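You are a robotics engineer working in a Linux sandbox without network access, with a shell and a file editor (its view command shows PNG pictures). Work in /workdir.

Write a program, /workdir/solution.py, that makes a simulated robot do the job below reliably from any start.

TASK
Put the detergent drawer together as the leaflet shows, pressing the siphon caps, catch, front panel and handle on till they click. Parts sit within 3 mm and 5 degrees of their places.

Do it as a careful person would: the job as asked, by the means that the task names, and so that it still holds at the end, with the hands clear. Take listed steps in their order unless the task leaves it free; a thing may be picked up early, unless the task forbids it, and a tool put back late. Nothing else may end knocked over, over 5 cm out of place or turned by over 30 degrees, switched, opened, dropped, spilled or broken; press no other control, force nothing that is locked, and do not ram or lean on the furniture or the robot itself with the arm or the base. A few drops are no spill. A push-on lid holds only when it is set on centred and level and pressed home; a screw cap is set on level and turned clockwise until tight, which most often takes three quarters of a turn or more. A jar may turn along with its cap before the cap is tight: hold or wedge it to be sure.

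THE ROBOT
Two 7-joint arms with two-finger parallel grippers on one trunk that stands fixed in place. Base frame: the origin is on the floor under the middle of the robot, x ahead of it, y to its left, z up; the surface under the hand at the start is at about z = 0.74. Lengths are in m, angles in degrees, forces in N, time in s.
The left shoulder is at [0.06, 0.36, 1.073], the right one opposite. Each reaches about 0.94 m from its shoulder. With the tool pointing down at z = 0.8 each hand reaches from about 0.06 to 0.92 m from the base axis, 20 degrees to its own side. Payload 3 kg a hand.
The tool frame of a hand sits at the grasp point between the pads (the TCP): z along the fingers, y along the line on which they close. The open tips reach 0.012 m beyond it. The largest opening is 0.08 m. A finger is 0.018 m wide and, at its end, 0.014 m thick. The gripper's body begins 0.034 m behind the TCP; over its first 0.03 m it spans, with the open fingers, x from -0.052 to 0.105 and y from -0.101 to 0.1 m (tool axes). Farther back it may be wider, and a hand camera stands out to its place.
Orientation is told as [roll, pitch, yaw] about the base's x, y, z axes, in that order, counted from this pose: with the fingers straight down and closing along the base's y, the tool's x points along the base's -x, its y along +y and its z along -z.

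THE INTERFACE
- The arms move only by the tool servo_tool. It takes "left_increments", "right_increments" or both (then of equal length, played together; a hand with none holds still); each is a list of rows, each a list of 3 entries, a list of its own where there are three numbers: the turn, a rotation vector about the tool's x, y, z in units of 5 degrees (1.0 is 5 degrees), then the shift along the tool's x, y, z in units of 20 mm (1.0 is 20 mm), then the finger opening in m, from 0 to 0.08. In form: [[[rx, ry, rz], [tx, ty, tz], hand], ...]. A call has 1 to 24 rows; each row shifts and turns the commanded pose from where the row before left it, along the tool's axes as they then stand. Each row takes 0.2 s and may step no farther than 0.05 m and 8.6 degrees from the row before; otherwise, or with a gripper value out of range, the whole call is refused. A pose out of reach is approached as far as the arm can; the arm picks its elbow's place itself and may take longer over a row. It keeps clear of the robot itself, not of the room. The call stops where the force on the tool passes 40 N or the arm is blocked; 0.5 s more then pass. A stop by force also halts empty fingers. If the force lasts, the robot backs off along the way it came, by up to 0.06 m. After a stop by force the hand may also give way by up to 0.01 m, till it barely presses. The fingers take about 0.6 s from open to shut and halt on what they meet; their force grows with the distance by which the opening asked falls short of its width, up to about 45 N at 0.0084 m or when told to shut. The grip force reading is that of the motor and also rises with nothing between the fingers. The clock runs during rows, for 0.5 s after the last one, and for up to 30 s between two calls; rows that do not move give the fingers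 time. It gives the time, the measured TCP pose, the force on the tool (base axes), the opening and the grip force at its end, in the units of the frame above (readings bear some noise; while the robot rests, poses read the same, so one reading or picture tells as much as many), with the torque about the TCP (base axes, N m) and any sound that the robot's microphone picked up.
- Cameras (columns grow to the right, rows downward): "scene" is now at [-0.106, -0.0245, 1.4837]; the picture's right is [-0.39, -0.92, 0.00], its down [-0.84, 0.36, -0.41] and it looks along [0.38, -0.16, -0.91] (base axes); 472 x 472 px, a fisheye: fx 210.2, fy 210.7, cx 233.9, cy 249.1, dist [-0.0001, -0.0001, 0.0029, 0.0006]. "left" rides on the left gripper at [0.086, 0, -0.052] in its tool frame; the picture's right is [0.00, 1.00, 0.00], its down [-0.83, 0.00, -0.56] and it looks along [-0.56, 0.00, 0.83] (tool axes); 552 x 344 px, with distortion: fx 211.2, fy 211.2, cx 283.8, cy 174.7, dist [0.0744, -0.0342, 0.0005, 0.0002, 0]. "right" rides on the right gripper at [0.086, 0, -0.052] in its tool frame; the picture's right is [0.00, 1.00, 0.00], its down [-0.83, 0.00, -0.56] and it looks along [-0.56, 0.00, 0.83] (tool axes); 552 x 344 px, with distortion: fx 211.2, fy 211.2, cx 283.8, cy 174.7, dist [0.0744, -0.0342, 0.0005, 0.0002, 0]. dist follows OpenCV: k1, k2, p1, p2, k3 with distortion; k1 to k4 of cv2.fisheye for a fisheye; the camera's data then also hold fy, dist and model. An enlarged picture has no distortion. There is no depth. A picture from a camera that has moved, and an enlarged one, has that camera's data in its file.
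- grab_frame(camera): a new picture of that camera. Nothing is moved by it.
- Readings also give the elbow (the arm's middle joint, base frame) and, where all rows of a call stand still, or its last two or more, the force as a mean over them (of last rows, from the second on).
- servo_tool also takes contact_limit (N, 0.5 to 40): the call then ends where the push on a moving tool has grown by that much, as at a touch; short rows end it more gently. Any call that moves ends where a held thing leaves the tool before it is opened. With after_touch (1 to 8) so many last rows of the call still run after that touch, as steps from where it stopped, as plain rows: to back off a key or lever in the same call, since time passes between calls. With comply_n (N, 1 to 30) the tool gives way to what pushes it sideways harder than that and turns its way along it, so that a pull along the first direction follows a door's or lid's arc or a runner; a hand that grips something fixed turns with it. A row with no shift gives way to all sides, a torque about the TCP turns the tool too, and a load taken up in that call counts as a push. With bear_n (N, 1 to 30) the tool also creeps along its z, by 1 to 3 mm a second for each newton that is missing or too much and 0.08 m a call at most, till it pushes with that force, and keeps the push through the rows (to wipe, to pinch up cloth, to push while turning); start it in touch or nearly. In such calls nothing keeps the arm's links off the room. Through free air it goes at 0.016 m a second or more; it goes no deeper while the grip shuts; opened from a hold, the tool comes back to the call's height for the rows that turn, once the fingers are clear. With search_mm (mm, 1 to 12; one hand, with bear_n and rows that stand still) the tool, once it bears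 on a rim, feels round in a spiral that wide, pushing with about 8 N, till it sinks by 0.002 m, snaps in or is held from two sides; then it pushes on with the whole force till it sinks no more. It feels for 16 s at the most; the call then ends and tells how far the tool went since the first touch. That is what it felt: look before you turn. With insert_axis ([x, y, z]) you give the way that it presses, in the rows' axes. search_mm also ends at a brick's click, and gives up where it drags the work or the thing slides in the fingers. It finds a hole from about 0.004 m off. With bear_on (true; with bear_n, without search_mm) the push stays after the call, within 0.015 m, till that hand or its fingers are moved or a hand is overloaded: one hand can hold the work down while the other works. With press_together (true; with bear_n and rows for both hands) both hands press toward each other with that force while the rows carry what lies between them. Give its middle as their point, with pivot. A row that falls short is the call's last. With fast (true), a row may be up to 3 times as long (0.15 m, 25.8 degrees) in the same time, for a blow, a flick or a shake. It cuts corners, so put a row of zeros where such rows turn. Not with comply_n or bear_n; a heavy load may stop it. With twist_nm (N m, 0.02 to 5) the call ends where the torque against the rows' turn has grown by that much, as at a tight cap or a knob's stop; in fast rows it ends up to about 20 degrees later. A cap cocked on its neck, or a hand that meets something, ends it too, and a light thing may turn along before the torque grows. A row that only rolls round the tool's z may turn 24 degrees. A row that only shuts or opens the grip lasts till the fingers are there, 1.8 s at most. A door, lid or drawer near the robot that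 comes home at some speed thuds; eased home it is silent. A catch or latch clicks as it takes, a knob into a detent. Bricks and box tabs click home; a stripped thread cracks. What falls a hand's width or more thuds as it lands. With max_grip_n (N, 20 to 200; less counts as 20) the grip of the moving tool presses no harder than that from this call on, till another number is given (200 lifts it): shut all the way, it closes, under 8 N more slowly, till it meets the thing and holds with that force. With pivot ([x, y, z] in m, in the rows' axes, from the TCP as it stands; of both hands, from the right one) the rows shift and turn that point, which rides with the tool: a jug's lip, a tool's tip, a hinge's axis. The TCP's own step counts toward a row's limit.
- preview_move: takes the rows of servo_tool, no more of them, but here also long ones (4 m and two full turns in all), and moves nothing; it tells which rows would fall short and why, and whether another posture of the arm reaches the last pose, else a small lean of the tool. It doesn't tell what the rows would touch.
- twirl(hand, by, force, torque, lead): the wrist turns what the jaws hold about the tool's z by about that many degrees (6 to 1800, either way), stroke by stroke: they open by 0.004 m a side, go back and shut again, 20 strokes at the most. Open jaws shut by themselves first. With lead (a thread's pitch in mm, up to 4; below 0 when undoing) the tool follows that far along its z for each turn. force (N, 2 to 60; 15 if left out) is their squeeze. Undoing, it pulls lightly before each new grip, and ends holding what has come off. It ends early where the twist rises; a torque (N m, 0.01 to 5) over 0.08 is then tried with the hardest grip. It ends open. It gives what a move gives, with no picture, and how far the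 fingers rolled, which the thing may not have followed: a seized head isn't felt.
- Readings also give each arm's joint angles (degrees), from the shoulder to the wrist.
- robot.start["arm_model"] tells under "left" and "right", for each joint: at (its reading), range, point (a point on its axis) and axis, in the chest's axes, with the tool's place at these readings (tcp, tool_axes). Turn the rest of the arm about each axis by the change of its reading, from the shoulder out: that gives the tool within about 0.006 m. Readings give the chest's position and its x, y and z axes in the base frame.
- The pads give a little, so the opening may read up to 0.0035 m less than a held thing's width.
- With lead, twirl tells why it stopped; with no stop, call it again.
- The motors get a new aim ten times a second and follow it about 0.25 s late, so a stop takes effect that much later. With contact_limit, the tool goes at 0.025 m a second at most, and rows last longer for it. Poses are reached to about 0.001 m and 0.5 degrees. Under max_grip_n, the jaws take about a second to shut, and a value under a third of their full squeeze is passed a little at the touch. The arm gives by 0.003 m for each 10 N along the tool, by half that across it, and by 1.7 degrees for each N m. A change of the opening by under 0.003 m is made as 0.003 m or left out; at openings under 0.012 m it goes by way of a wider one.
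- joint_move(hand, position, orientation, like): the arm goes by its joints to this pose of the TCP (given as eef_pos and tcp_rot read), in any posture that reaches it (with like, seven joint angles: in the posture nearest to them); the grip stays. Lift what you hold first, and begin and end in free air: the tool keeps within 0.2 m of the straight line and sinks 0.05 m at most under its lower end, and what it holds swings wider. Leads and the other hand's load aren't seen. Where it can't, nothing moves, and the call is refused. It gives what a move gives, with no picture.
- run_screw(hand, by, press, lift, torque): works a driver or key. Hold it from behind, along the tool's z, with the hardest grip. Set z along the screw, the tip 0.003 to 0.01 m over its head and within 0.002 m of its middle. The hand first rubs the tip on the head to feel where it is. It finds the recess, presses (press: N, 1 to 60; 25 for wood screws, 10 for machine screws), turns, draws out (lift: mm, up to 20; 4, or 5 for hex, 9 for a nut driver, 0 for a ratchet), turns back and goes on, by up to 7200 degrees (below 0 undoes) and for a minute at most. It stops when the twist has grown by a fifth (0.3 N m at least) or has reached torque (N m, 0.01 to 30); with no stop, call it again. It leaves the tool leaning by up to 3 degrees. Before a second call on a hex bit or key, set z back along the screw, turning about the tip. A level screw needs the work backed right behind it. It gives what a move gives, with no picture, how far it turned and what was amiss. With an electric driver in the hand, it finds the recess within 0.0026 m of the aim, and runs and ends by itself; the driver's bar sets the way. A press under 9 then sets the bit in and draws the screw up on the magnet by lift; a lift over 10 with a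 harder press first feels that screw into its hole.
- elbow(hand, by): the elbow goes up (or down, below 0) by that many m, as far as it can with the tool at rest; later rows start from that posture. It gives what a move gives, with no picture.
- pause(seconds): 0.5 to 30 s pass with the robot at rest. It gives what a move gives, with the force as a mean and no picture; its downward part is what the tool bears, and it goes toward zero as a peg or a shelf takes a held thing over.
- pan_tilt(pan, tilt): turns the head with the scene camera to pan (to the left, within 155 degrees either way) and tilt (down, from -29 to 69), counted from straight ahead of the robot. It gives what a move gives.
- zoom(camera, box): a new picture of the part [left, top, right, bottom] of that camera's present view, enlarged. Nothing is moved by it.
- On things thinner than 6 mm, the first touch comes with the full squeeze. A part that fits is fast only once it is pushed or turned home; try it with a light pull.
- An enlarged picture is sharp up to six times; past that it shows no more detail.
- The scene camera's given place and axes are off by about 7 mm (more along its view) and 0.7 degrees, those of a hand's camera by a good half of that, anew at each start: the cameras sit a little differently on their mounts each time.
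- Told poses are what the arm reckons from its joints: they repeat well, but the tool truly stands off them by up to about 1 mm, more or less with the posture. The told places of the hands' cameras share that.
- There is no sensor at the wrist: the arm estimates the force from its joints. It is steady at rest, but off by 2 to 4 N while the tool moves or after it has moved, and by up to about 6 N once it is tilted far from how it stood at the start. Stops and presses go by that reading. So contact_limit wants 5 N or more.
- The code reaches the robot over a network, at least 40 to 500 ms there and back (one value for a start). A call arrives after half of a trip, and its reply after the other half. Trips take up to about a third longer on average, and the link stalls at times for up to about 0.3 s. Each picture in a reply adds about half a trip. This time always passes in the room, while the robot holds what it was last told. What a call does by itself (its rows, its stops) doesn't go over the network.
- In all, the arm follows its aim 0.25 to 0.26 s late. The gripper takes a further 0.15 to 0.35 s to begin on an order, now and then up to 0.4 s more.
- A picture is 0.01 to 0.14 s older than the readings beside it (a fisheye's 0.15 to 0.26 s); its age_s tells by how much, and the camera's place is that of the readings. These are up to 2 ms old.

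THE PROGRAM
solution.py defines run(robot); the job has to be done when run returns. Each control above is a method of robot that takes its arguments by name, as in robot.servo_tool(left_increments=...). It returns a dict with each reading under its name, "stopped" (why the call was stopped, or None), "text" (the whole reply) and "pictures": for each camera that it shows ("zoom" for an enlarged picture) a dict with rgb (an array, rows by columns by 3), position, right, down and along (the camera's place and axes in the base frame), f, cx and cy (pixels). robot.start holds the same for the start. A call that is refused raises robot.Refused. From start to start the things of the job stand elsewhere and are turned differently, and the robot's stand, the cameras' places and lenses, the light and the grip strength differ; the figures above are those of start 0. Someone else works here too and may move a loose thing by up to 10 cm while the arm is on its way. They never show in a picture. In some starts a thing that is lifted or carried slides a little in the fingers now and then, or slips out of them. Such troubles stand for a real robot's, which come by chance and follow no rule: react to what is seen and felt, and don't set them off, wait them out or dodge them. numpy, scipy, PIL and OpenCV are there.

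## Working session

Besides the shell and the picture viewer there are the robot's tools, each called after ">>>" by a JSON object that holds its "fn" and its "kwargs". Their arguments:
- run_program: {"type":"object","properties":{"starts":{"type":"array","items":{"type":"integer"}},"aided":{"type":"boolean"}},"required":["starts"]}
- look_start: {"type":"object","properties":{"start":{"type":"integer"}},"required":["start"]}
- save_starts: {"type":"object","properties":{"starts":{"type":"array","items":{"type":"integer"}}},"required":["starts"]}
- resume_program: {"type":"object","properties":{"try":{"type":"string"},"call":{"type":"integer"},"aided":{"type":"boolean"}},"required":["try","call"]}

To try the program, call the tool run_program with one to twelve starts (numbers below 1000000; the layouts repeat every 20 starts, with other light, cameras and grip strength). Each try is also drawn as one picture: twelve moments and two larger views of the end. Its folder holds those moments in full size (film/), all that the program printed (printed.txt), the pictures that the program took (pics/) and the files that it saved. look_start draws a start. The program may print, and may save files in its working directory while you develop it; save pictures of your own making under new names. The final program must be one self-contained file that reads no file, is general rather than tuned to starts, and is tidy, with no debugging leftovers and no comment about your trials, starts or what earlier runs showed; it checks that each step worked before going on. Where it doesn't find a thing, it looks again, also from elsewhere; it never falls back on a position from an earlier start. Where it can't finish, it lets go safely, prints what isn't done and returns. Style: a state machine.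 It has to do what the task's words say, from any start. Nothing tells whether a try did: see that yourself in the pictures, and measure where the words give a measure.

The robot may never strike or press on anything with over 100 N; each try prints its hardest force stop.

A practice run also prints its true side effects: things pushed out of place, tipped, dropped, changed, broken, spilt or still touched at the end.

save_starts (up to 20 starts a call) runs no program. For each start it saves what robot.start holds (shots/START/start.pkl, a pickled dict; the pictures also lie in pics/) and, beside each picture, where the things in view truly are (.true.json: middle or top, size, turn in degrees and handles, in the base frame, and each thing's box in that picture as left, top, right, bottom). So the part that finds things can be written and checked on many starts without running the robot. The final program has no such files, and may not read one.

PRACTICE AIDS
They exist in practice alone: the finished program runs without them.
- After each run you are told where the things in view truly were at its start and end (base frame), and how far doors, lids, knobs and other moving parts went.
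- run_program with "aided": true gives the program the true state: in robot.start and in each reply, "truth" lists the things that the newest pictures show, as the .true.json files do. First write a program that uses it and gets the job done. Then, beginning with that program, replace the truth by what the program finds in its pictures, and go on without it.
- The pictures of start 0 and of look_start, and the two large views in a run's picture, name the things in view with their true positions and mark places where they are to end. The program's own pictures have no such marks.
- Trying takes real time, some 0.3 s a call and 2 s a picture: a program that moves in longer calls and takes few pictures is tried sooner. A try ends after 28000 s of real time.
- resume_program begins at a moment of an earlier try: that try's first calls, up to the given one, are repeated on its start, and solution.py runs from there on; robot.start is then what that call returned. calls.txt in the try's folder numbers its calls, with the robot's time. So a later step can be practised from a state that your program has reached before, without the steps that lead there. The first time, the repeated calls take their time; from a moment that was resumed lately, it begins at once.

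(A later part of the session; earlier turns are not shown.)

```bash
cd /workdir && cat src/35_finding* src/37_search* src/40_arms*
```

```text
# ---------------------------------------------------------------- finding things

class Chart:
    """Views laid flat on a patch of the table, less what the known bodies and the hands hide."""

    def __init__(self, views, known=(), middle=(0.72, 0.0), half=(0.46, 0.8), cell=4 * MM, margin=6 * MM):
        self.views, self.cell = views, cell
        axes = [m + cell * np.arange(-round(h / cell), round(h / cell) + 1) for m, h in zip(middle, half)]
        self.grid = np.stack(np.meshgrid(*axes, indexing="ij"), -1)
        self.masks = [view.covered(known, margin) for view in views]

    def layers(self, colour, height=0.0):
        """For each view, how surely each cell shows the colour at this height; NaN where it is not seen."""
        points = np.dstack([self.grid, np.full(self.grid.shape[:2], TABLE + height)])
        layers = []
        for view, mask in zip(self.views, self.masks):
            pixels, depth = view.project(points)
            seen = view.inside(pixels) & (depth > 0.02) & (view.sample(pixels, mask) == 0)
            layers.append(np.where(seen, view.sample(pixels, view.shares[colour]), np.nan))
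        return np.array(layers)

    def somewhere(self, colour, heights=(0.0,), unseen=0.0):
        return np.nan_to_num(np.fmax.reduce(np.vstack([self.layers(colour, h) for h in heights])), nan=unseen)

    def everywhere(self, colour, heights=(0.0,), unseen=0.0):
        return np.nan_to_num(np.fmin.reduce(np.vstack([self.layers(colour, h) for h in heights])), nan=unseen)

    def cells(self, points):
        return (np.asarray(points)[..., :2] - self.grid[0, 0]) / self.cell

    def lookup(self, image, points):
        index = np.round(self.cells(points)).astype(int).clip(0, np.array(image.shape) - 1)
        return image[index[..., 0], index[..., 1]]

    def best_place(self, patterns, yaws, reach):
        """Where patterns (a map, and a region as a test of x and y) fit best. Returns the pose and the mean fit."""
        steps = self.cell * np.arange(-round(reach / self.cell), round(reach / self.cell) + 1)
        offsets = np.dstack(np.meshgrid(steps, steps, indexing="ij"))
        best = None, -1.0
        for yaw in yaws:
            x, y = np.moveaxis(offsets @ turn("z", yaw)[:2, :2], 2, 0)
            score = sum(cv2.filter2D(image, -1, (region(x, y) / region(x, y).sum()).astype(np.float32),
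                                     borderType=cv2.BORDER_CONSTANT) for image, region in patterns) / len(patterns)
            if score.max() > best[1]:
                best = on_table(*self.grid[np.unravel_index(score.argmax(), score.shape)], yaw), score.max()
        return best

    def shadow(self, body, view):
        """The cells that the body hides in this view."""
        eye, image = view.pose()[:3, 3], np.zeros(self.grid.shape[:2], np.float32)
        for piece in body.shape.pieces:
            rays = apply(body.pose, piece) - eye
            cells = self.cells(eye + rays * (TABLE - eye[2]) / np.minimum(rays[:, 2:], -0.01))
            middle = cells.mean(0)
            cells = cells - 0.4 * unit(cells - middle)
            cv2.fillConvexPoly(image, cv2.convexHull(np.round(cells[:, ::-1] * 8).astype(np.int32)), 1.0, shift=3)
        return image


def band(half_x, half_y, inner, outer):
    """The region between two margins around a rectangle."""
    def region(x, y):
        beyond = np.maximum(np.abs(x) - half_x, np.abs(y) - half_y)
        return (beyond > inner) & (beyond < outer)
    return region


def find_leaflet(views):
    """The standing leaflet, by its lower edge."""
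    chart = Chart(views)
    edge = band(1.0, 0.21, 0.004, 0.025)
    patterns = [(chart.everywhere(WHITE, unseen=0.5), lambda x, y: (x > 0.004) & (x < 0.03) & (np.abs(y) < 0.206)),
                (chart.somewhere(MAT, unseen=0.5), lambda x, y: (x < -0.004) & (x > -0.02) & (np.abs(y) < 0.23)),
                (chart.somewhere(MAT, unseen=0.5), lambda x, y: (x > 0) & (x < 0.08) & edge(x, y))]
    pose, score = chart.best_place(patterns, np.arange(-40, 41, 2), 0.26)
    return Body(SHAPES["leaflet"], pose) if score > 0.7 else None


def find_box(name, views, known):
    """The shell or the holder, by its footprint; which end is the front is left open."""
    chart = Chart(views, known)
    if name == "shell":
        half, heights = (0.08, 0.11), (0.0, 0.05)
        inside = 1 - np.maximum(chart.somewhere(MAT, heights, 0.5), chart.somewhere(WOOD, heights))
    else:
        half, heights = (0.115, 0.08), (0.005,)
        inside = chart.somewhere(WOOD, heights, 0.4)
    patterns = [(inside, band(*half, -0.03, -0.002)), (chart.somewhere(MAT, heights, 0.5), band(*half, 0.002, 0.016))]
    pose, score = chart.best_place(patterns, np.arange(0, 180, 3), 0.17)
    return Body(SHAPES[name], pose) if score > 0.72 else None


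class Table:
    """Where the table top is, and what stands on it besides the known bodies."""

    def __init__(self, views, known):
        self.chart = chart = Chart(views, known, margin=0.012)
        mat = chart.somewhere(MAT, unseen=-1.0)
        sure = cv2.morphologyEx((mat > 0.7).astype(np.uint8), cv2.MORPH_OPEN, np.ones((7, 7), np.uint8))
        top = cv2.fillConvexPoly(np.zeros_like(sure), cv2.convexHull(cv2.findNonZero(sure)), 1)
        self.to_edge = cv2.distanceTransform(np.pad(top, 1), cv2.DIST_L2, 5)[1:-1, 1:-1] * chart.cell
        strange = ((mat >= 0) & (mat < 0.3) & (self.to_edge > 0.012)).astype(np.uint8)
        count, labels = cv2.connectedComponents(cv2.morphologyEx(strange, cv2.MORPH_OPEN, np.ones((8, 8), np.uint8)))
        self.clutter = []
        for label in range(1, count):
            outline = cv2.convexHull(chart.grid[labels == label].astype(np.float32))[:, 0]
            middle = outline.mean(0)
            shape = Shape([prism((outline - middle) / MM, "z", (0, 105))], step=8.0)
            self.clutter.append(Body(shape, on_table(*middle, 0)))

    def inland(self, points):
        """How far each point lies from the table's edge."""
        return self.chart.lookup(self.to_edge, points)


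def resting(shape, rest, x, y, yaw):
    """The pose of a shape that rests on the table in the given attitude, with its middle over x, y."""
    pose = turn("z", yaw) @ rest
    middle = apply(pose, shape.middle)
    return shift(x - middle[0], y - middle[1], TABLE - apply(pose, shape.corners)[:, 2].min()) @ pose


def match_outline(kind, views, known, seed):
    """The resting poses near the seed whose outlines cover the most of the part's colour, best first.
    Each comes with a measure of how well the colour fills its outline and ends there."""
    shape = kind.shape
    chart = Chart(views, known, seed, [2.4 * shape.radius] * 2, shape.radius / 24, 3 * MM)
    layers = chart.layers(shape.colour)
    used = np.argsort(np.isnan(layers[:, 36:-36, 36:-36]).mean((1, 2)))[:3]
    evidence = np.pad(np.nan_to_num(2 * layers - 1, nan=-0.1), ((0, 0), (16, 16), (16, 16))).astype(np.float32)

    def place(rest, yaw):
        body = Body(shape, resting(shape, rest, *seed, yaw))
        shadows = {i: chart.shadow(body, views[i]) for i in used}
        score = sum(cv2.matchTemplate(evidence[i], shadows[i], cv2.TM_CCORR) for i in used)
        row, column = np.unravel_index(score.argmax(), score.shape)
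        area = sum((shadows[i] * ~np.isnan(layers[i])).sum() for i in used) + 0.3 * shadows[used[0]].sum()
        beyond = [cv2.dilate(shadows[i], np.ones((17, 17))) > cv2.dilate(shadows[i], np.ones((9, 9))) for i in used]
        spill = np.concatenate([evidence[i, row:, column:][:len(ring), :len(ring)][ring] for i, ring in zip(used, beyond)])
        body.pose = shift(*(np.array([row, column]) - 16) * chart.cell) @ body.pose
        return score.max(), score.max() / max(area, 1) - 2 * np.maximum(spill, 0).sum() / max(len(spill), 1), body

    rough = sorted(((place(rest, yaw)[0], rest, yaw) for rest, yaws in kind.rests for yaw in yaws), key=lambda entry: -entry[0])
    return sorted((place(rest, yaw + by) for _, rest, yaw in rough[:12] for by in (-5, 0, 5)), key=lambda entry: -entry[0])


def spot(kind, views, known, table=None, near=None):
    """The likeliest resting poses of a part of this kind, apart from the known bodies; none if it is not seen."""
    chart = Chart(views, known) if near is None else Chart(views, known, near[:2], (0.16, 0.16))
    layers = chart.layers(kind.shape.colour, 0.012)
    mean = np.nansum(layers, 0) / np.maximum((~np.isnan(layers)).sum(0), 1)
    if table is not None:
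        mean = mean * (table.inland(chart.grid) > 0.008)
    size = 2 * round(0.35 * kind.shape.radius / chart.cell) + 1
    mean = cv2.GaussianBlur(mean.astype(np.float32), (2 * size + 1, 2 * size + 1), size / 2)
    peaks = np.argwhere((mean > 0.15) & (mean == cv2.dilate(mean, np.ones((2 * size + 1,) * 2, np.uint8))))
    best = []
    for peak in sorted(peaks, key=lambda p: -mean[tuple(p)])[:6]:
        found = match_outline(kind, views, known, chart.grid[tuple(peak)])
        if found and found[0][1] > 0.2 and (not best or found[0][1] > best[0][1]):
            best = found
    return best


class Clues:
    """The signs of a fallen part in one view: its colour and the edges that nothing known accounts for.
    The view is laid flat on the table, so that a point shows where the ray from the eye through it lands."""
    SLANTS = 8

    def __init__(self, view, colour, known, place):
        self.eye = view.pose()[:3, 3]
        alike = [body for body in known if body.shape.colour == colour]
        self.chart = chart = Chart([view], alike, place[:2], (0.25, 0.25), 1.4 * MM, 2 * MM)
        points = np.dstack([chart.grid, np.full(chart.grid.shape[:2], TABLE)])
        self.colour = np.nan_to_num(2 * chart.layers(colour)[0] - 1)

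        share = [np.max([body.blocks(row, self.eye) for body in known], 0) for row in np.array_split(points[::2, ::2].reshape(-1, 3), 8)]
        share = np.concatenate(share).reshape(points[::2, ::2].shape[:2]).repeat(2, 0).repeat(2, 1)[:len(points), :len(points)]
        pixels, depth = view.project(points)
        seen = view.inside(pixels, 3) & (depth > 0.02) & (view.sample(pixels, view.covered([], 0)) == 0)
        self.floor = np.where(seen, TABLE + share * (self.eye[2] - TABLE) - 3 * MM, np.inf)

        flat = np.log(view.sample(pixels))
        slope = [cv2.Sobel(flat, cv2.CV_32F, *order).mean(2) / 4 for order in ((0, 1), (1, 0))]
        steep, slant = np.hypot(*slope), np.arctan2(slope[1], slope[0]) + np.pi / 2
        strength = seen * (steep > 0.75 * cv2.dilate(steep, np.ones((5, 5)))) * steep ** 2 / (steep ** 2 + 0.08 ** 2)
        explained = np.zeros_like(steep)
        for trace in traces_of_all(known, view):
            ends = [trace.world + side * trace.body.shape.tangents[trace.index] @ trace.body.pose[:3, :3].T * trace.length for side in (-0.5, 0.5)]
            cv2.polylines(explained, np.round(self.cells(np.stack(ends, 1))[..., ::-1]).astype(np.int32), False, 1.0, 2)
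        self.edges = {}
        for reach in (5, 2):
            layers = [(strength * (1 - explained) * np.cos(slant - k * np.pi / self.SLANTS) ** 8).astype(np.float32) for k in range(self.SLANTS)]
            grown = [cv2.dilate(layer, np.ones((reach + 1 - reach % 2,) * 2)) for layer in layers]
            self.edges[reach] = np.array([cv2.GaussianBlur(layer, (0, 0), reach / 2) for layer in grown])

    def cells(self, points):
        rays = points - self.eye.astype(points.dtype)
        stretch = np.float32(TABLE - self.eye[2]) / np.minimum(rays[..., 2:], -0.01)
        return (rays[..., :2] * stretch + (self.eye[:2] - self.chart.grid[0, 0]).astype(points.dtype)) / self.chart.cell

    def lookup(self, points):
        """The cells in which the points show, and whether nothing known hides them."""
        cells = self.cells(points)
        rows, columns = np.moveaxis((cells + 0.5).astype(np.int32).clip(0, len(self.floor) - 1), -1, 0)
        return cells, (rows, columns), points[..., 2] > self.floor[rows, columns]


def traces_of_all(bodies, view):
    return [trace for body in bodies for trace in traces_of(body, [view], bodies, 0.0)]


class Search:
    """Finds a part that may lie in any way, by trying many poses and improving the best ones."""

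    def __init__(self, shape, views, known, place):
        self.shape, self.place, self.random = shape, place, np.random.default_rng(0)
        self.clues = [Clues(view, shape.colour, known, place) for view in views]
        self.faces, self.normals, self.area = shape.surface(110, self.random)
        sharp = np.flatnonzero(shape.sharp)
        self.edges = sharp[np.linspace(0, len(sharp) - 1, 90).astype(int)]
        self.length = shape.step * len(sharp) / 90

    def merits(self, rotations, centres, reach):
        """For each pose, the area (m2) of the clues that speak for it, less those against it."""
        shape, turned = self.shape, rotations.transpose(0, 2, 1).astype(np.float32)

        def placed(points):
            return (points - shape.middle).astype(np.float32) @ turned + centres[:, None].astype(np.float32)
        faces, edges = placed(self.faces), placed(shape.points[self.edges])
        onward = placed(shape.points[self.edges] + 3 * MM * shape.tangents[self.edges])
        merit = -np.maximum(TABLE - edges[..., 2].min(1), 0) * shape.radius * 2 * len(self.clues)
        for clue in self.clues:
            toward = unit(((clue.eye - centres)[:, None] @ rotations)[:, 0]).astype(np.float32)
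            _, index, shown = clue.lookup(faces)
            merit = merit + self.area * (shown * clue.colour[index] * np.maximum(toward @ self.normals.T, 0)).sum(1)
            cells, index, shown = clue.lookup(edges)
            along = clue.cells(onward) - cells
            slant = np.round(np.arctan2(along[..., 1], along[..., 0]) * clue.SLANTS / np.pi).astype(int) % clue.SLANTS
            rim = (toward @ shape.one[self.edges].T > 0) != (toward @ shape.two[self.edges].T > 0)
            merit = merit + 8 * MM * self.length * (shown * rim * (clue.edges[reach][slant, *index] - 0.15)).sum(1)
        return merit

    def guesses(self):
        """The best poses found, as bodies, no two of them alike."""
        random, radius, count = self.random, self.shape.radius, 8000
        spots = np.r_[self.place[:2], TABLE] + random.uniform((-0.15, -0.15, 0), (0.15, 0.15, 0.075), (200000, 3))
        promise = 0.0
        for clue in self.clues:
            _, index, shown = clue.lookup(spots)
            promise = promise + np.where(shown, clue.colour[index], -0.15)
        weights = np.exp(8 * np.minimum(promise / len(self.clues), 0.5))
        centres = random.choice(spots, count, p=weights / weights.sum()) + random.normal(0, 0.1 * radius, (count, 3))
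        rotations = Rotation.random(count, random).as_matrix()
        merits = self.merits(rotations, centres, 5)
        for kept, stride, reach in ((300, 0.25, 5), (120, 0.12, 5), (60, 0.06, 5), (40, 0.03, 2)):
            best = np.argsort(-merits)[:kept]
            rotations, centres = rotations[best], centres[best]
            for _ in range(7):
                steps = random.normal(0, stride, (kept, 8, 6)) * random.uniform(0.2, 1, (kept, 8, 1)) * (np.arange(8) > 0)[:, None]
                rotations = Rotation.from_rotvec(steps[..., 3:].reshape(-1, 3)).as_matrix() @ rotations.repeat(8, 0)
                centres = (centres[:, None] + 0.5 * radius * steps[..., :3]).reshape(-1, 3)
                merits = self.merits(rotations, centres, reach)
                best = merits.reshape(kept, 8).argmax(1) + 8 * np.arange(kept)
                rotations, centres, merits = rotations[best], centres[best], merits[best]
        poses = np.tile(np.eye(4), (len(merits), 1, 1))
        poses[:, :3, :3], poses[:, :3, 3] = rotations, centres - rotations @ self.shape.middle
        return [(merits[i], Body(self.shape, poses[i])) for i in np.argsort(-merits)]


# ---------------------------------------------------------------- the arms

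DOWN = turn("y", 180)
CAMERA_IN_TOOL = np.array([0.086, 0.0, -0.052])
OPEN = 0.08
PAD, TIP = 3.5 * MM, 12.3 * MM      # how far the pads' middle and the fingertips lie beyond the TCP
HAND_BALLS = np.array([(0, 0, -210, 75), (0, 0, -130, 60), (0, 60, -70, 55), (0, -60, -70, 55),
                       (90, 0, -65, 40), (0, 0, 0, 60)]) * MM


def tool_pose(position, yaw, pitch=0.0):
    return shift(*position) @ turn("z", yaw) @ DOWN @ turn("y", pitch)


@functools.cache
def hand_shape(opening_mm, whole):
    """The fingers in the tool frame; with the gripper, camera and wrist if the whole hand is wanted."""
    g = opening_mm / 2
    tip = box((-9.5, 9.5), (g, g + 14), (-5, 12.3))
    shank = prism([(g + 6, -5), (g + 14, -5), (g + 25, -23), (g + 25, -34), (g + 10, -34), (g + 10, -20)], "x", (-10.5, 10.5))
    palm = prism(mirrored([(20, -34), (32, -70), (32, -105)]), "y", (-103, 103))
    camera = prism([(76, -60), (94, -46), (114, -72), (96, -87)], "y", (-21, 21))
    bracket = prism([(88, -66), (88, -80), (30, -102), (30, -86)], "y", (-10, 10))
    plug = box((-53, -28), (-22, 22), (-88, -41))
    wrist = round_piece([(48, -105), (48, -260)], sides=8)
    return Shape(both(tip, "y") + both(shank, "y") + [palm, camera, bracket, plug, wrist] * whole, step=8.0)


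def hand_body(pose, opening, whole=True):
    return Body(hand_shape(round(opening / MM), whole), pose)


def clearance(body, others, limit=0.03):
    """About how far the body stays from the others, told up to the limit."""
    least, centre = limit, body.centre()
    for other in others:
        if np.linalg.norm(other.centre() - centre) - other.shape.radius - body.shape.radius < least:
            for a, b in ((body.shape, other.shape), (other.shape, body.shape)):
                relative = inv(other.pose) @ body.pose if a is body.shape else inv(body.pose) @ other.pose
                points = apply(relative, a.outline)
                points = points[((points > b.low - least) & (points < b.high + least)).all(1)]
                if len(points):
                    least = min(least, b.distance(points).min())
            if least < 0:
                break
    return least


class Arm:
    """One arm: its readings, its kinematics and its basic moves."""

    def __init__(self, rig, name):
        self.rig, self.name, self.lens = rig, name, Lens()
        self.side = 1 if name == "left" else -1
        model, chest = rig.readings["arm_model"][name], np.array(rig.readings["chest position"])
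        self.axes, self.joint_points = unit(np.array(model["axis"])), np.array(model["point"]) + chest
        self.rest, self.limits = np.radians(model["at"]), np.array(model["range"])
        self.rest_tool = shift(*(model["tcp"] + chest))
        self.rest_tool[:3, :3] = np.array(model["tool_axes"]).T
        self.shoulder = self.joint_points[0]
        self.parking = tool_pose((0.42, 0.5 * self.side, 1.05), 0)
        self.read()
        self.aim, self.opening, self.load, self.sight = self.pose, OPEN, None, None

    def read(self):
        def reading(what):
            return np.array(self.rig.readings[f"{self.name}_{what}"], float)
        self.pose = shift(*reading("eef_pos"))
        self.pose[:3, :3] = Rotation.from_euler("xyz", reading("tcp_rot"), degrees=True).as_matrix() @ DOWN[:3, :3]
        self.width, self.joints = float(reading("grip_width")), reading("joint angles")

    def hand(self, whole=True):
        return hand_body(self.pose, self.width, whole)

    def bearing(self, point):
        return np.degrees(np.arctan2(point[..., 1] - self.shoulder[1], point[..., 0] - self.shoulder[0]))

    def distance_to(self, point):
        return np.linalg.norm((np.asarray(point) - self.shoulder)[..., :2], axis=-1)

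    def lean_and_yaw(self, poses):
        """Splits orientations into a lean (rotation vector) and a yaw counted the way the wrist can turn."""
        along = poses[..., :3, 2]
        axis = np.stack([along[..., 1], -along[..., 0], 0 * along[..., 0]], -1)
        lean = unit(axis) * np.arccos(np.clip(-along[..., 2:], -1, 1))
        ahead = Rotation.from_rotvec(-lean).apply(-poses[..., :3, 0])
        lowest = self.bearing(poses[..., :3, 3]) - 45 * self.side - 180
        return lean, (np.degrees(np.arctan2(ahead[..., 1], ahead[..., 0])) - lowest) % 360 + lowest

    def _chain(self, joints):
        rotation, position = np.tile(np.eye(3), (len(joints), 1, 1)), np.zeros((len(joints), 3))
        axes, points = [], []
        for axis, point, angle in zip(self.axes, self.joint_points, (joints - self.rest).T):
            axes.append(rotation @ axis)
            points.append(rotation @ point + position)
            cross = np.cross(np.eye(3), axis)
            angle = angle[:, None, None]
            rotation = rotation @ (np.eye(3) + np.sin(angle) * cross + (1 - np.cos(angle)) * (cross @ cross))
            position = points[-1] - rotation @ point
        tip = rotation @ self.rest_tool[:3, 3] + position
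        return tip, rotation @ self.rest_tool[:3, :3], np.stack(axes, 1), np.stack(points, 1)

    def solve(self, poses):
        """Joint angles with the elbow up for each pose, and a strain that grows toward the arm's limits."""
        poses = np.asarray(poses).reshape(-1, 4, 4)
        bearing = self.bearing(poses[:, :3, 3])
        joints = np.tile([0.0, 15, 0, 120, 0, 45, 0], (len(poses), 1))
        joints[:, 0], joints[:, 6] = -self.side * bearing, self.side * (self.lean_and_yaw(poses)[1] - bearing)
        joints, ease = np.radians(joints), np.array([1, 1, 0.1, 1, 1, 1, 1])
        low, high = np.radians(np.maximum(self.limits[:, 0], [-180, -180, -180, 30, -180, -180, -360])), np.radians(self.limits[:, 1])
        for _ in range(22):
            tip, rotation, axes, points = self._chain(joints)
            miss = np.c_[poses[:, :3, 3] - tip, 0.1 * np.cross(rotation, poses[:, :3, :3], axis=1).sum(2)]
            slope = np.concatenate([np.cross(axes, tip[:, None] - points), 0.2 * axes], 2) * ease[:, None]
            square = slope.transpose(0, 2, 1) @ slope + 2e-4 * np.eye(6)
            step = (slope @ np.linalg.solve(square, miss[..., None]))[..., 0] * ease
            joints = np.clip(joints + step / np.maximum(1, np.abs(step).max(1, keepdims=True) / 0.4), low, high)
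        joints = np.degrees(joints)
        easy = np.array([[-120, 120], [-35, 75], [-90, 90], [58, 148], [-85, 85], [18, 150], [-185, 95]])
        beyond = np.maximum(np.maximum(easy[:, 0] - joints, joints - easy[:, 1]), 0)
        cramped = np.maximum(np.array([0.32, TABLE + 0.2]) - points[:, 5, ::2], 0)
        strain = ((beyond / 12) ** 2).sum(1) + ((cramped / (0.05, 0.02)) ** 2).sum(1)
        return joints, np.where(np.linalg.norm(miss, axis=1) < 1.5 * MM, strain, np.inf)

    def balls(self, joints):
        """Centres and radii of balls that enclose the forearm, the hand and its load at these joint angles."""
        tip, rotation, _, points = self._chain(np.radians(np.atleast_2d(joints)))
        forearm = np.stack([points[:, 3] * (1 - s) + points[:, 5] * s for s in (0, 0.33, 0.66, 1)], 1)
        hand = HAND_BALLS
        if self.load:
            shape = self.load.shape
            hand = np.vstack([hand, np.c_[apply(self.load.local, box(*zip(shape.low, shape.high))), np.full(8, 0.015)]])
        centres = np.concatenate([forearm, tip[:, None] + hand[:, :3] @ rotation.transpose(0, 2, 1)], 1)
        return centres, np.r_[np.full(4, 0.075), hand[:, 3]]

    def apart(self, joints):
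        """How far this arm stays from the other one at each of these postures."""
        other = self.rig.other(self)
        (mine, radii), (theirs, other_radii) = self.balls(joints), other.balls(other.joints)
        return (np.linalg.norm(mine[:, :, None] - theirs[0], axis=-1) - radii[:, None] - other_radii).min((1, 2))

    def between(self, start, goal, step=0.045, angle=8.0):
        """Poses from start to goal along a straight line, the goal included."""
        (lean_a, yaw_a), (lean_b, yaw_b) = self.lean_and_yaw(start), self.lean_and_yaw(goal)
        distance, direct = gap(start, goal)
        if direct < 10:
            yaw_b = yaw_a + (yaw_b - yaw_a + 180) % 360 - 180
        swing = np.hypot(yaw_b - yaw_a, np.degrees(np.linalg.norm(lean_b - lean_a))) * 1.05
        count = max(1, int(np.ceil(max(distance / step, swing / angle))))
        return [twist(np.r_[start[:3, 3] + (goal - start)[:3, 3] * s, lean_a + (lean_b - lean_a) * s])
                @ turn("z", yaw_a + (yaw_b - yaw_a) * s) @ DOWN for s in np.arange(1, count + 1) / count]

    def play(self, poses, **options):
        """Sends the poses as rows. Returns why they were stopped, or None."""
        for first in range(0, len(poses), 24):
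            path = [self.aim] + poses[first:first + 24]
            steps = [untwist(inv(a) @ b) for a, b in itertools.pairwise(path)]
            rows = [[(np.degrees(s[3:]) / 5).tolist(), (s[:3] / 0.02).tolist(), self.opening] for s in steps]
            stopped = self.rig.call("servo_tool", **{f"{self.name}_increments": rows}, **options)["stopped"]
            self.aim = path[-1]
            if stopped:
                passed = [a @ twist(step * s) for a, step in zip(path, steps) for s in np.linspace(0, 1, 12)]
                self.aim = min(passed, key=lambda pose: np.dot(gap(pose, self.pose), (1, MM)))
            distance, angle = gap(self.aim, self.pose)
            if (distance > 0.012 or angle > 5) and (stopped or not options):
                self.aim, stopped = self.pose, stopped or "fell short"
            if stopped:
                return stopped
        return None

    def glide(self, goal, step=0.045, **options):
        return self.play(self.between(self.aim, goal, step), **options)

    def home_in(self, goal):
        """A short move through free air that also makes up for a drift between the aim and the tool."""
        for _ in range(3):
            if stopped := self.glide(goal, 0.02):
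                return stopped
            distance, angle = gap(goal, self.pose)
            near = distance < 0.9 * MM and angle < 0.45
            self.aim = self.aim @ twist(untwist(inv(self.aim) @ self.pose) * (0.25 if near else 0.8))
            if near:
                break
        return None

    def lower(self, goal, limit, step=2.5 * MM):
        """A slow move that ends at a touch. Returns how far above the goal the tool then stands."""
        self.glide(goal, step, contact_limit=limit)
        if gap(self.aim, self.pose)[0] > 5 * MM:
            self.glide(self.pose)
        return self.pose[2, 3] - goal[2, 3]

    def grip(self, opening):
        self.opening = float(np.clip(opening, 0, OPEN))
        self.play([self.aim] * 2)

    def drift(self):
        """How far the joints are from the easy posture for the present pose."""
        return np.abs(self.solve(self.aim)[0][0] - self.joints).max()

    def unfold(self, goal):
        """Goes by the joints to the easy posture at a pose high above the table."""
        angles = Rotation.from_matrix(goal[:3, :3] @ DOWN[:3, :3]).as_euler("xyz", degrees=True)
        with contextlib.suppress(self.rig.robot.Refused):
            self.rig.call("joint_move", hand=self.name, position=goal[:3, 3].tolist(),
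                          orientation=angles.tolist(), like=self.solve(goal)[0][0].tolist())
            self.aim = self.pose

    def look(self, points=None):
        """A new view: the whole picture, or enlarged so that it just holds the points."""
        hands = [arm.hand(whole=arm is not self) for arm in self.rig.arms]
        if points is not None and self.sight:
            whole, pose = self.sight
            pixels = np.clip(whole.project(apply(pose @ inv(self.pose), points))[0], 0, whole.size)
            size = whole.size * np.clip(((np.ptp(pixels, axis=0) + 6) / whole.size).max(), 1 / 6, 1)
            corner = np.clip((pixels.min(0) + pixels.max(0) - size) / 2, 0, whole.size - size)
            if size[0] < 0.92 * whole.size[0]:
                frame = np.round(np.r_[corner, corner + size]).astype(int).tolist()
                return View(self.rig.call("zoom", camera=self.name, box=frame)["pictures"]["zoom"], self.lens, hands)
        view = View(self.rig.call("grab_frame", camera=self.name)["pictures"][self.name], self.lens, hands)
        self.sight = view, self.pose
        return view


class Rig:
    """The robot: its latest readings, its two arms and the clicks that it has heard."""

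    def __init__(self, robot):
        self.robot, self.readings, self.clicks = robot, dict(robot.start), 0
        self.arms = [Arm(self, name) for name in HANDS]

    def call(self, control, **arguments):
        reply = getattr(self.robot, control)(**arguments)
        self.readings.update(reply)
        for arm in self.arms:
            arm.read()
        self.clicks += bool(re.search(r"heard:.*(snap|click)", reply["text"]))
        return reply

    def other(self, arm):
        return self.arms[1 - self.arms.index(arm)]
```

```bash
cd /workdir && cat src/50_world* src/60_planner*
```

```text
# ---------------------------------------------------------------- what is where

@dataclass(eq=False)
class Step:
    """One step of the leaflet, with its part once that has been found."""
    name: str
    seat: np.ndarray
    part: Body = None
    done: bool = False

    @property
    def kind(self):
        return KINDS[self.name]


def on_mat(across, yaw):
    """The doubt about a thing that is known to rest on the table."""
    return spread(across, 0.01, 0.01, yaw)


class World:
    """The things on the table, as last seen."""

    def __init__(self):
        self.shell, self.holder = Body(SHAPES["shell"], np.eye(4)), Body(SHAPES["holder"], np.eye(4))
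        self.leaflet, self.table = [], None
        self.steps = [Step(name, seat) for name, seat in LEAFLET]
        for step in self.steps:
            if step.kind.stand is not None:
                step.part = Body(step.kind.shape, step.kind.stand, self.holder)

    def parts(self, carrier):
        return [step.part for step in self.steps if step.part and step.part.carrier is carrier]

    def drawer(self):
        return [self.shell] + self.parts(self.shell)

    def known(self, but=()):
        """The modelled things that are not in a hand."""
        bodies = self.drawer() + [self.holder] + self.parts(self.holder) + self.parts(None) + self.leaflet
        return [body for body in bodies if body not in but]

    def obstacles(self, but=()):
        return self.known(but) + self.table.clutter if self.table else self.leaflet

    def find_fixtures(self, views):
        """Finds the leaflet, the shell and the holder, and which way they face. Returns whether it could."""
        if leaflet := find_leaflet(views):
            self.leaflet = [leaflet]
        known = list(self.leaflet)
        for name, body in (("shell", self.shell), ("holder", self.holder)):
            found = find_box(name, views, known)
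            if found is None:
                return False
            group = [body] + self.parts(body)

            def merit(pose):
                body.pose = pose
                return sum(fit(Body(b.shape, b.pose), [view], spread(5, 2, 0.3, 2), known + [g for g in group if g is not b], 20)
                           for view in views for b in group)
            body.pose = max((found.pose, found.pose @ turn("z", 180)), key=merit)
            known += group
            fit(body, views, on_mat(4, 2), known)
        return True

    def settle(self, views, lenses=()):
        """Fits the fixtures, and the lenses if given, to views of the shell. Returns how well each view suits."""
        for view in views:
            pin(view, self.shell, spread(5, 3, 0.4, 1), self.known())
        doubts = {body: on_mat(3, 1) for body in (self.shell, self.holder)}
        doubts |= {plate: spread(1, 0.5, 0.5, 0.5) for plate in self.parts(self.holder)}
        adjust(doubts, views, self.known(), lenses, (2 * MM, 1 * MM, 0.5 * MM, 0, 0))
        return [edge_score(self.shell, [view], self.known())[0] for view in views]

    def take_stock(self, views):
        """Finds the parts that lie on the table. Returns whether all are accounted for."""
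        loose = [step for step in self.steps if step.part is None or step.part.carrier is None]
        for step in loose:
            step.part = None
        self.table = Table(views, self.known())
        for step in sorted(loose, key=lambda step: step.kind.shape.colour == WHITE):
            if found := spot(step.kind, views, self.known(), self.table):
                step.part = found[0][2]
        self.table = Table(views, self.known())
        return all(step.part for step in self.steps)

    def sight(self, fixture, view, held=()):
        """Measures the shell or the holder anew. Returns whether it is still about where it was."""
        fixture.pose = level = on_table(*fixture.pose[:2, 3], heading(fixture.pose))
        seen = fit(fixture, [view], spread(3, 0.3, 0.05, 1.5), self.known() + list(held)) > 0.25
        if not seen:
            fixture.pose = level
        return seen

    def examine(self, step, view):
        """Measures a step's part in a close view before it is taken. Returns whether it was seen."""
        part, others = step.part, self.known(but=[step.part])
        if part.carrier is self.holder:
            if not self.sight(self.holder, view):
                return False
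            return fit(part, [view], spread(1.5, 0.5, 0.7, 0.7), others) > 0.25
        choices = []
        for _, _, body in spot(step.kind, [view], others, self.table, part.centre()):
            if len(choices) < 4 and all(gap(body.pose, choice.pose)[1] > 40 for choice in choices):
                choices.append(body)
        choices.append(Body(part.shape, part.pose))
        scores = [fit(body, [view], spread(3, 0.2, 0.1, 8), others) for body in choices]
        if max(scores, default=0) < 0.3:
            return False
        found = choices[np.argmax(scores)].pose
        part.pose = min((found @ turn("z", spin) for spin in step.kind.turns if spin in (0, 180)),
                        key=lambda pose: gap(pose, part.pose)[1])
        return True


# ---------------------------------------------------------------- planning

SLACK = 12 * MM     # how much wider than a part the fingers open
HOVER = 0.06        # the height over a grasp from which the hand looks and comes down
CRUISE = 0.11       # the height over the table that hands and loads keep while they travel
PLAIN = 16          # a plain hold leans by no more than this from the part's own upright
CLOSING = {"x": turn("z", 90), "y": np.eye(4), "z": turn("x", 90)}


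@dataclass(eq=False)
class Move:
    """One arm takes a body and lets go of it somewhere else."""
    arm: Arm
    body: Body
    hold: np.ndarray            # the tool in the body's frame
    ease: np.ndarray            # how the tool stands off that till the fingers close and turn the body
    width: float
    cost: float
    goal: np.ndarray = None     # the body's pose on release; None if it goes to its seat
    rest: np.ndarray = None     # the pose in which it then comes to rest; for a seat, in the shell's frame
    early: float = 0.0          # how far above the seat the fingers let go

    def tool(self):
        return self.body.pose @ self.hold @ self.ease


def strains(arm, poses):
    """The arm's strain at each pose; equal poses are solved once."""
    _, first, index = np.unique(np.reshape(poses, (-1, 16)).round(4) + 0.0, axis=0, return_index=True, return_inverse=True)
    return arm.solve(np.array(poses)[first])[1][index.ravel()]


def strains_with_hover(arm, tools):
    return strains(arm, list(tools) + [raised(tool, HOVER) for tool in tools]).reshape(2, -1).max(0)


def has_room(tool, width, others, margin=2.5 * MM):
    """Whether the hand, opened for that width, fits there. Only the fingertips may touch the table."""
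    hand = hand_body(tool, width + SLACK)
    heights = hand.corners()[:, 2] - TABLE
    return heights.min() > -MM and heights[16:].min() > margin and clearance(hand, others, 3 * MM) > margin


@functools.cache
def pad_poses(kind, count):
    """Every way for the pads to meet the part at its first so many grips, each with its width and the grip's number."""
    ways = {}
    for number, (point, axis, width) in enumerate(kind.grips[:count]):
        for spin, lean, flip in itertools.product(kind.turns, np.arange(-180, 180, 7.5), (0, 180)):
            pads = turn("z", spin) @ shift(*np.array(point) * MM) @ CLOSING[axis] @ DOWN @ turn("y", lean) @ turn("z", flip)
            ways.setdefault((pads.round(5) + 0.0).tobytes(), (pads, width * MM, number))
    return list(ways.values())


def holds(kind, pose, plain):
    """The ways to take a part that stands or lies at the pose: (hold, ease, width, cost)."""
    steepest = 0.12 if abs(apply(pose, kind.shape.corners)[:, 2].min() - TABLE) < MM and not kind.is_plate else 0.88
    for local, width, number in pad_poses(kind, 1 if plain else None):
        pads = pose @ local
        if abs(pads[2, 1]) > steepest or pads[2, 2] > -0.3 or (plain and local[2, 2] > -np.cos(np.radians(PLAIN))):
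            continue
        slope = np.degrees(np.arcsin(pads[2, 1]))
        level = pads[:3, :3].T @ unit(np.cross((0, 0, 1), pads[:3, 1]))
        for eased in (0, np.clip(slope, -18, 18)) if abs(slope) > 12 else (0,):
            ease = shift(z=PAD) @ twist(np.r_[0, 0, 0, level * np.radians(eased)]) @ shift(z=-PAD)
            tool = pads @ shift(z=-PAD) @ ease
            if lean_of(tool) < 54 and tool[2, 2] < 0 and abs(slope - eased) < 45:
                thin = pads[2, 3] < TABLE + 7.2 * MM
                lowest = apply(tool, hand_shape(round((width + SLACK) / MM), False).corners)[:, 2].min()
                lift = max(0.0, TABLE + (-0.5 if thin else 2) * MM - lowest)
                for by in (lift, 6 * MM) if 0 < lift < 4 * MM else (lift,):
                    if by < (13 if thin else 8) * MM:
                        cost = (lean_of(tool) / 25) ** 2 + 80 * by + (eased / 15) ** 2 + (number > 1 and kind is not SHELL)
                        yield inv(pose) @ raised(tool, by) @ inv(ease), ease, width, cost


class Planner:
    """Chooses arms, holds, resting places, paths and points of view."""

    def __init__(self, rig, world):
        self.rig, self.world = rig, world

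    def picks(self, kind, body, others, plain=False, most_strain=4):
        """The moves by which an arm can take the body, the easiest first."""
        ways = list(holds(kind, body.pose, plain))
        tools = [body.pose @ hold @ ease for hold, ease, _, _ in ways]
        room = functools.cache(lambda i: has_room(tools[i], ways[i][2], others + [body]))
        moves = []
        for arm in self.rig.arms:
            if tools and arm.distance_to(body.centre()) < 1.0:
                strain = strains_with_hover(arm, tools)
                across = (min(0.0, arm.side * body.centre()[1]) / 0.2) ** 2
                moves += [Move(arm, body, *way[:3], way[3] + across + strain[i]) for i, way in enumerate(ways)
                          if strain[i] < most_strain and room(i)]
        return sorted(moves, key=lambda move: move.cost)

    def seat_holds(self, step):
        """The plain holds with which an arm could let go of the step's part at its seat."""
        kind, world = step.kind, self.world
        seated = Body(kind.shape, raised(world.shell.pose @ step.seat, kind.loose / 2 * MM))
        if clearance(seated, world.obstacles(but=world.drawer() + [step.part]), 8 * MM) < 7 * MM:
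            return []
        return self.picks(kind, seated, world.obstacles(but=[step.part]), True, 1.5)

    def seating(self, step, picks, seats=None):
        """The best way to go on from one of these picks to the seat, or None."""
        kind, shell, others = step.kind, self.world.shell, self.world.obstacles(but=[step.part])
        seats = seats or [step.seat @ turn("z", spin) for spin in kind.turns]
        for early in np.array([0, 0.5, 1]) * kind.loose * MM:
            options = []
            for arm in self.rig.arms:
                ways = list(itertools.product([pick for pick in picks if pick.arm is arm][:240 // len(seats)], seats))
                tools = np.array([raised(shell.pose @ seat @ pick.hold, early) for pick, seat in ways])
                if ways:
                    across = (min(0.0, arm.side * (shell.pose @ step.seat)[1, 3]) / 0.2) ** 2
                    options += [(pick.cost + across + strain + (lean_of(tool) / 11) ** 2 + abs(yaw) / 400, tool, pick, seat)
                                for (pick, seat), tool, strain, yaw
                                in zip(ways, tools, strains_with_hover(arm, tools), arm.lean_and_yaw(tools)[1])
                                if strain < (1.5 if lean_of(tool) < PLAIN else 3) and tool[2, 2] < -0.5]
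            for cost, tool, pick, seat in sorted(options, key=lambda option: option[0])[:60]:
                if has_room(tool, pick.width, others):
                    return replace(pick, cost=cost, rest=seat, early=early)
        return None

    def free_spots(self, shape, others):
        """Places on the table with room for the shape, and how much room each has to spare."""
        spots = np.array([(x, y, TABLE + 4 * MM) for x in np.arange(0.34, 0.8, 0.03) for y in np.arange(-0.57, 0.6, 0.03)])
        spare = np.min([body.distance(spots) for body in others] + [self.world.table.inland(spots) - 0.02], 0) - shape.radius
        return spots[spare > 0.015], spare[spare > 0.015]

    def landings(self, kind, picks, attitudes):
        """The best few ways to set a part down from these picks: (cost, pick, its attitude in the hand and at rest).
        It may be let go a little askew, so that the hand leans less; a plate falls flat from any slant."""
        ways = []
        for pick, attitude, (slant, cost) in itertools.product(picks, attitudes, zip((0, 30, 60) if kind.is_plate else (0, 5, 10), (0, 1, 4))):
            tool = attitude @ pick.hold
            if tool[2, 2] < -np.cos(np.radians(55 + slant)):
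                held = twist(np.r_[0, 0, 0, unit(np.cross(tool[:3, 2], (0, 0, -1))) * np.radians(slant)]) @ attitude
                ways.append((pick.cost + cost + (lean_of(held @ pick.hold) / 25) ** 2, pick, held, attitude))
        roomy = (way for way in sorted(ways, key=lambda way: way[0])
                 if has_room(resting(kind.shape, way[2], 0, 0, 0) @ way[1].hold, way[1].width, []))
        return list(itertools.islice(roomy, 5))

    def set_downs(self, step, body, picks, attitudes):
        """Ways to go on from these picks and set the part down in one of the attitudes, handy for its seat, the best first."""
        shape, seat, others = body.shape, (self.world.shell.pose @ step.seat)[:3, 3], self.world.obstacles(but=[step.part])
        finisher = min(self.rig.arms, key=lambda arm: arm.distance_to(seat))
        spots, spare = self.free_spots(shape, others)
        options = []
        for arm in self.rig.arms:
            awkward = sum(((a.distance_to(spots) - 0.56) / 0.14) ** 2 for a in (arm, finisher)) - 20 * np.minimum(spare, 0.08)
            awkward += 1.5 * (np.linalg.norm(spots - body.centre(), axis=1) + np.linalg.norm(spots - seat, axis=1))
            tries = [(cost + awkward[i], pick, resting(shape, held, *spots[i, :2], yaw), resting(shape, attitude, *spots[i, :2], yaw))
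                     for cost, pick, held, attitude in self.landings(step.kind, [p for p in picks if p.arm is arm], attitudes)
                     for i in np.argsort(awkward)[:30:3] for yaw in range(0, 360, 30)]
            if tries:
                strain = strains(arm, [goal @ pick.hold for _, pick, goal, _ in tries])
                options += [replace(pick, cost=cost + s, goal=goal, rest=rest)
                            for (cost, pick, goal, rest), s in zip(tries, strain) if s < 2.5]
        offered = []
        for move in sorted(options, key=lambda move: move.cost):
            fresh = all(np.dot(gap(move.rest, rest), (1 / 0.08, 1 / 70)) > 1 for rest in offered)
            if fresh and has_room(move.goal @ move.hold, move.width, others):
                offered.append(move.rest)
                yield move

    def next_move(self, step, body, stops):
        """The first move of a way to the step's seat that sets the part down so many times, or None."""
        kind, others = step.kind, self.world.obstacles(but=[step.part])
        picks = self.picks(kind, body, others, plain=True) if stops == 0 else []
        if not picks and (stops or (kind.is_plate and not body.carrier)):
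            picks = self.picks(kind, body, others)
        if stops == 0:
            return self.seating(step, picks)
        upright = [[np.eye(4)]] if stops == 1 and not kind.is_plate else []
        for attitudes in upright or [[rest @ turn("z", spin) for spin in kind.turns] for rest, _ in kind.rests[:2]]:
            for move in itertools.islice(self.set_downs(step, body, picks, attitudes), 6):
                if self.next_move(step, Body(body.shape, move.rest), stops - 1):
                    return move
        return None

    def advance(self, step):
        """The next move of the step's own part, or None if there is no way as things stand."""
        kind, part = step.kind, step.part
        if not self.seat_holds(step):
            return None
        standing = kind.is_plate and (part.carrier or self.picks(kind, part, self.world.obstacles(but=[part]), plain=True))
        return next(filter(None, (self.next_move(step, part, stops) for stops in range(1 if standing else 3))), None)

    def aside(self, step, picks):
        """Ways to go on from these picks and put the step's part anywhere on the table."""
        attitudes = [rest @ turn("z", spin) for rest, _ in step.kind.rests[:2] for spin in step.kind.turns]
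        return self.set_downs(step, step.part, picks, attitudes)

    def opens_way(self, step, body, pose):
        """Whether the step could go on if the body stood at that pose."""
        before, body.pose = body.pose, pose
        move, body.pose = self.advance(step), before
        return move is not None

    def clear_away(self, step):
        """A move that takes another loose part out of the step's way, or None."""
        for other in self.world.steps:
            part = other.part
            if other is not step and part in self.world.parts(None) and self.opens_way(step, part, raised(part.pose, -1)):
                picks = self.picks(other.kind, part, self.world.obstacles(but=[part]))
                for move in itertools.islice(self.aside(other, picks), 5):
                    if self.opens_way(step, part, move.rest):
                        return move
        return None

    def plan(self, step):
        return self.advance(step) or self.clear_away(step) or self.slide(step)

    def reach_excess(self, shell_poses):
        """For each pose of the shell: how far the worst remaining seat lies beyond an arm's easy reach."""
        excess = []
        for step in self.world.steps:
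            if not step.done:
                arms = self.rig.arms
                if step.part and step.part.carrier is self.world.holder:
                    arms = [min(arms, key=lambda arm: arm.distance_to(step.part.centre()))]
                seats = (shell_poses @ step.seat)[:, :3, 3]
                excess.append(np.min([np.abs(arm.distance_to(seats) - 0.56) - 0.16 for arm in arms], 0))
        return np.maximum(np.max(excess, 0), 0)

    def slide(self, step):
        """A move that slides the shell to where the step can be done, or None."""
        world, shell, start = self.world, self.world.shell, self.world.shell.pose
        others = world.obstacles(but=world.drawer())
        picks = [pick for pick in self.picks(SHELL, shell, world.obstacles(but=[shell])) if lean_of(pick.hold) < 24]
        shifts = np.arange(-0.22, 0.23, 0.02)
        steps = np.array(list(itertools.product(shifts, shifts, range(-90, 91, 15))))
        goals = np.array([shift(x, y) @ start @ turn("z", yaw) for x, y, yaw in steps])
        costs = 6 * self.reach_excess(goals) + np.hypot(steps[:, 0], steps[:, 1]) + np.abs(steps[:, 2]) / 500
        tried = [np.zeros(3)]
        for i in np.argsort(costs)[:3000]:
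            x, y, yaw = steps[i]
            path = (Body(shell.shape, shift(x * s, y * s) @ start @ turn("z", yaw * s)) for s in (1, 0.75, 0.5, 0.25))
            if np.linalg.norm((steps[i] - tried) / (0.035, 0.035, 20), axis=1).min() < 1 or len(tried) > 30:
                continue
            if all(world.table.inland(b.corners()).min() > 0.02 and clearance(b, others, 0.012) > 0.01 for b in path):
                tried.append(steps[i])
                pick = next((p for p in picks if strains(p.arm, [goals[i] @ p.hold])[0] < 3
                             and has_room(goals[i] @ p.hold, p.width, others)), None)
                if pick and self.opens_way(step, shell, goals[i]):
                    return replace(pick, goal=goals[i], rest=goals[i])
        return None

    def bulk(self, arm, tool):
        """The hand and its load at a pose."""
        return [hand_body(tool, arm.opening)] + ([Body(arm.load.shape, tool @ arm.load.local)] if arm.load else [])

    def lowest(self, arm, tool):
        return min(body.corners()[:, 2].min() for body in self.bulk(arm, tool)) - TABLE

    def passes_leaflet(self, arm, tool, margin):
        return all(clearance(body, self.world.leaflet, 2 * margin) > margin for body in self.bulk(arm, tool))

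    def route(self, arm, goal):
        """Poses that lead up, over everything on the table and down to the goal."""
        start = arm.aim
        if np.linalg.norm((goal - start)[:2, 3]) < 0.02 and gap(start, goal)[1] < 10:
            return arm.between(start, goal)
        inward = shift(-0.09, 0, 0.02)
        for drawn_in in (False, True):
            ends = [raised(pose, max(0.0, CRUISE - self.lowest(arm, pose))) for pose in (start, goal)]
            sag = max(0.0, CRUISE - min(self.lowest(arm, pose) for pose in arm.between(*ends)))
            up, over = (raised(pose, sag) for pose in ends)
            stations = [start, up] + [inward @ up, inward @ over] * drawn_in + [over, goal]
            path = [pose for a, b in itertools.pairwise(stations) for pose in arm.between(a, b) + [b] * (b is up or b is over)]
            if strains(arm, path).max() < 8 and all(self.passes_leaflet(arm, pose, 0.01) for pose in path[:-1]):
                break
        return path

    def crowds(self, arm, path):
        """Whether the path comes near the other arm."""
        return arm.apart(arm.solve(path)[0]).min() < 0.04

    def vantage(self, arm, target, distances, elevations, fault, alone=False):
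        """The best tool pose for a look at the target, given what is faulty about each eye point; None if none."""
        tools = [arm.aim]
        for bearing, distance, elevation in itertools.product(range(0, 360, 20), distances, elevations):
            eye = target + apply(turn("z", bearing) @ turn("y", -elevation), (distance, 0, 0))
            tool = tool_pose((0, 0, 0), bearing + 180, np.clip(elevation - 45, -12, 25))
            tools.append(shift(*(eye - apply(tool, CAMERA_IN_TOOL))) @ tool)
        joints, strain = arm.solve(tools)
        usable = (strain < 1.5) & (alone | (arm.apart(joints) > 0.05))
        sight = unit(apply(inv(arm.aim), target) - CAMERA_IN_TOOL)
        usable[0] &= abs(sight[1]) < 0.15 and -0.9 < sight[0] < 0
        costs = {}
        for i in np.flatnonzero(usable):
            if self.lowest(arm, tools[i]) > CRUISE and self.passes_leaflet(arm, tools[i], 0.03):
                distance, angle = gap(tools[i], arm.aim)
                costs[i] = fault(apply(tools[i], CAMERA_IN_TOOL)) + strain[i] + 0.5 * distance + angle / 600 + 0.15 * (i > 0)
        for i in sorted(costs, key=costs.get)[:6]:
            if i == 0 or alone or not self.crowds(arm, self.route(arm, tools[i])):
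                return tools[i]
        return None
```

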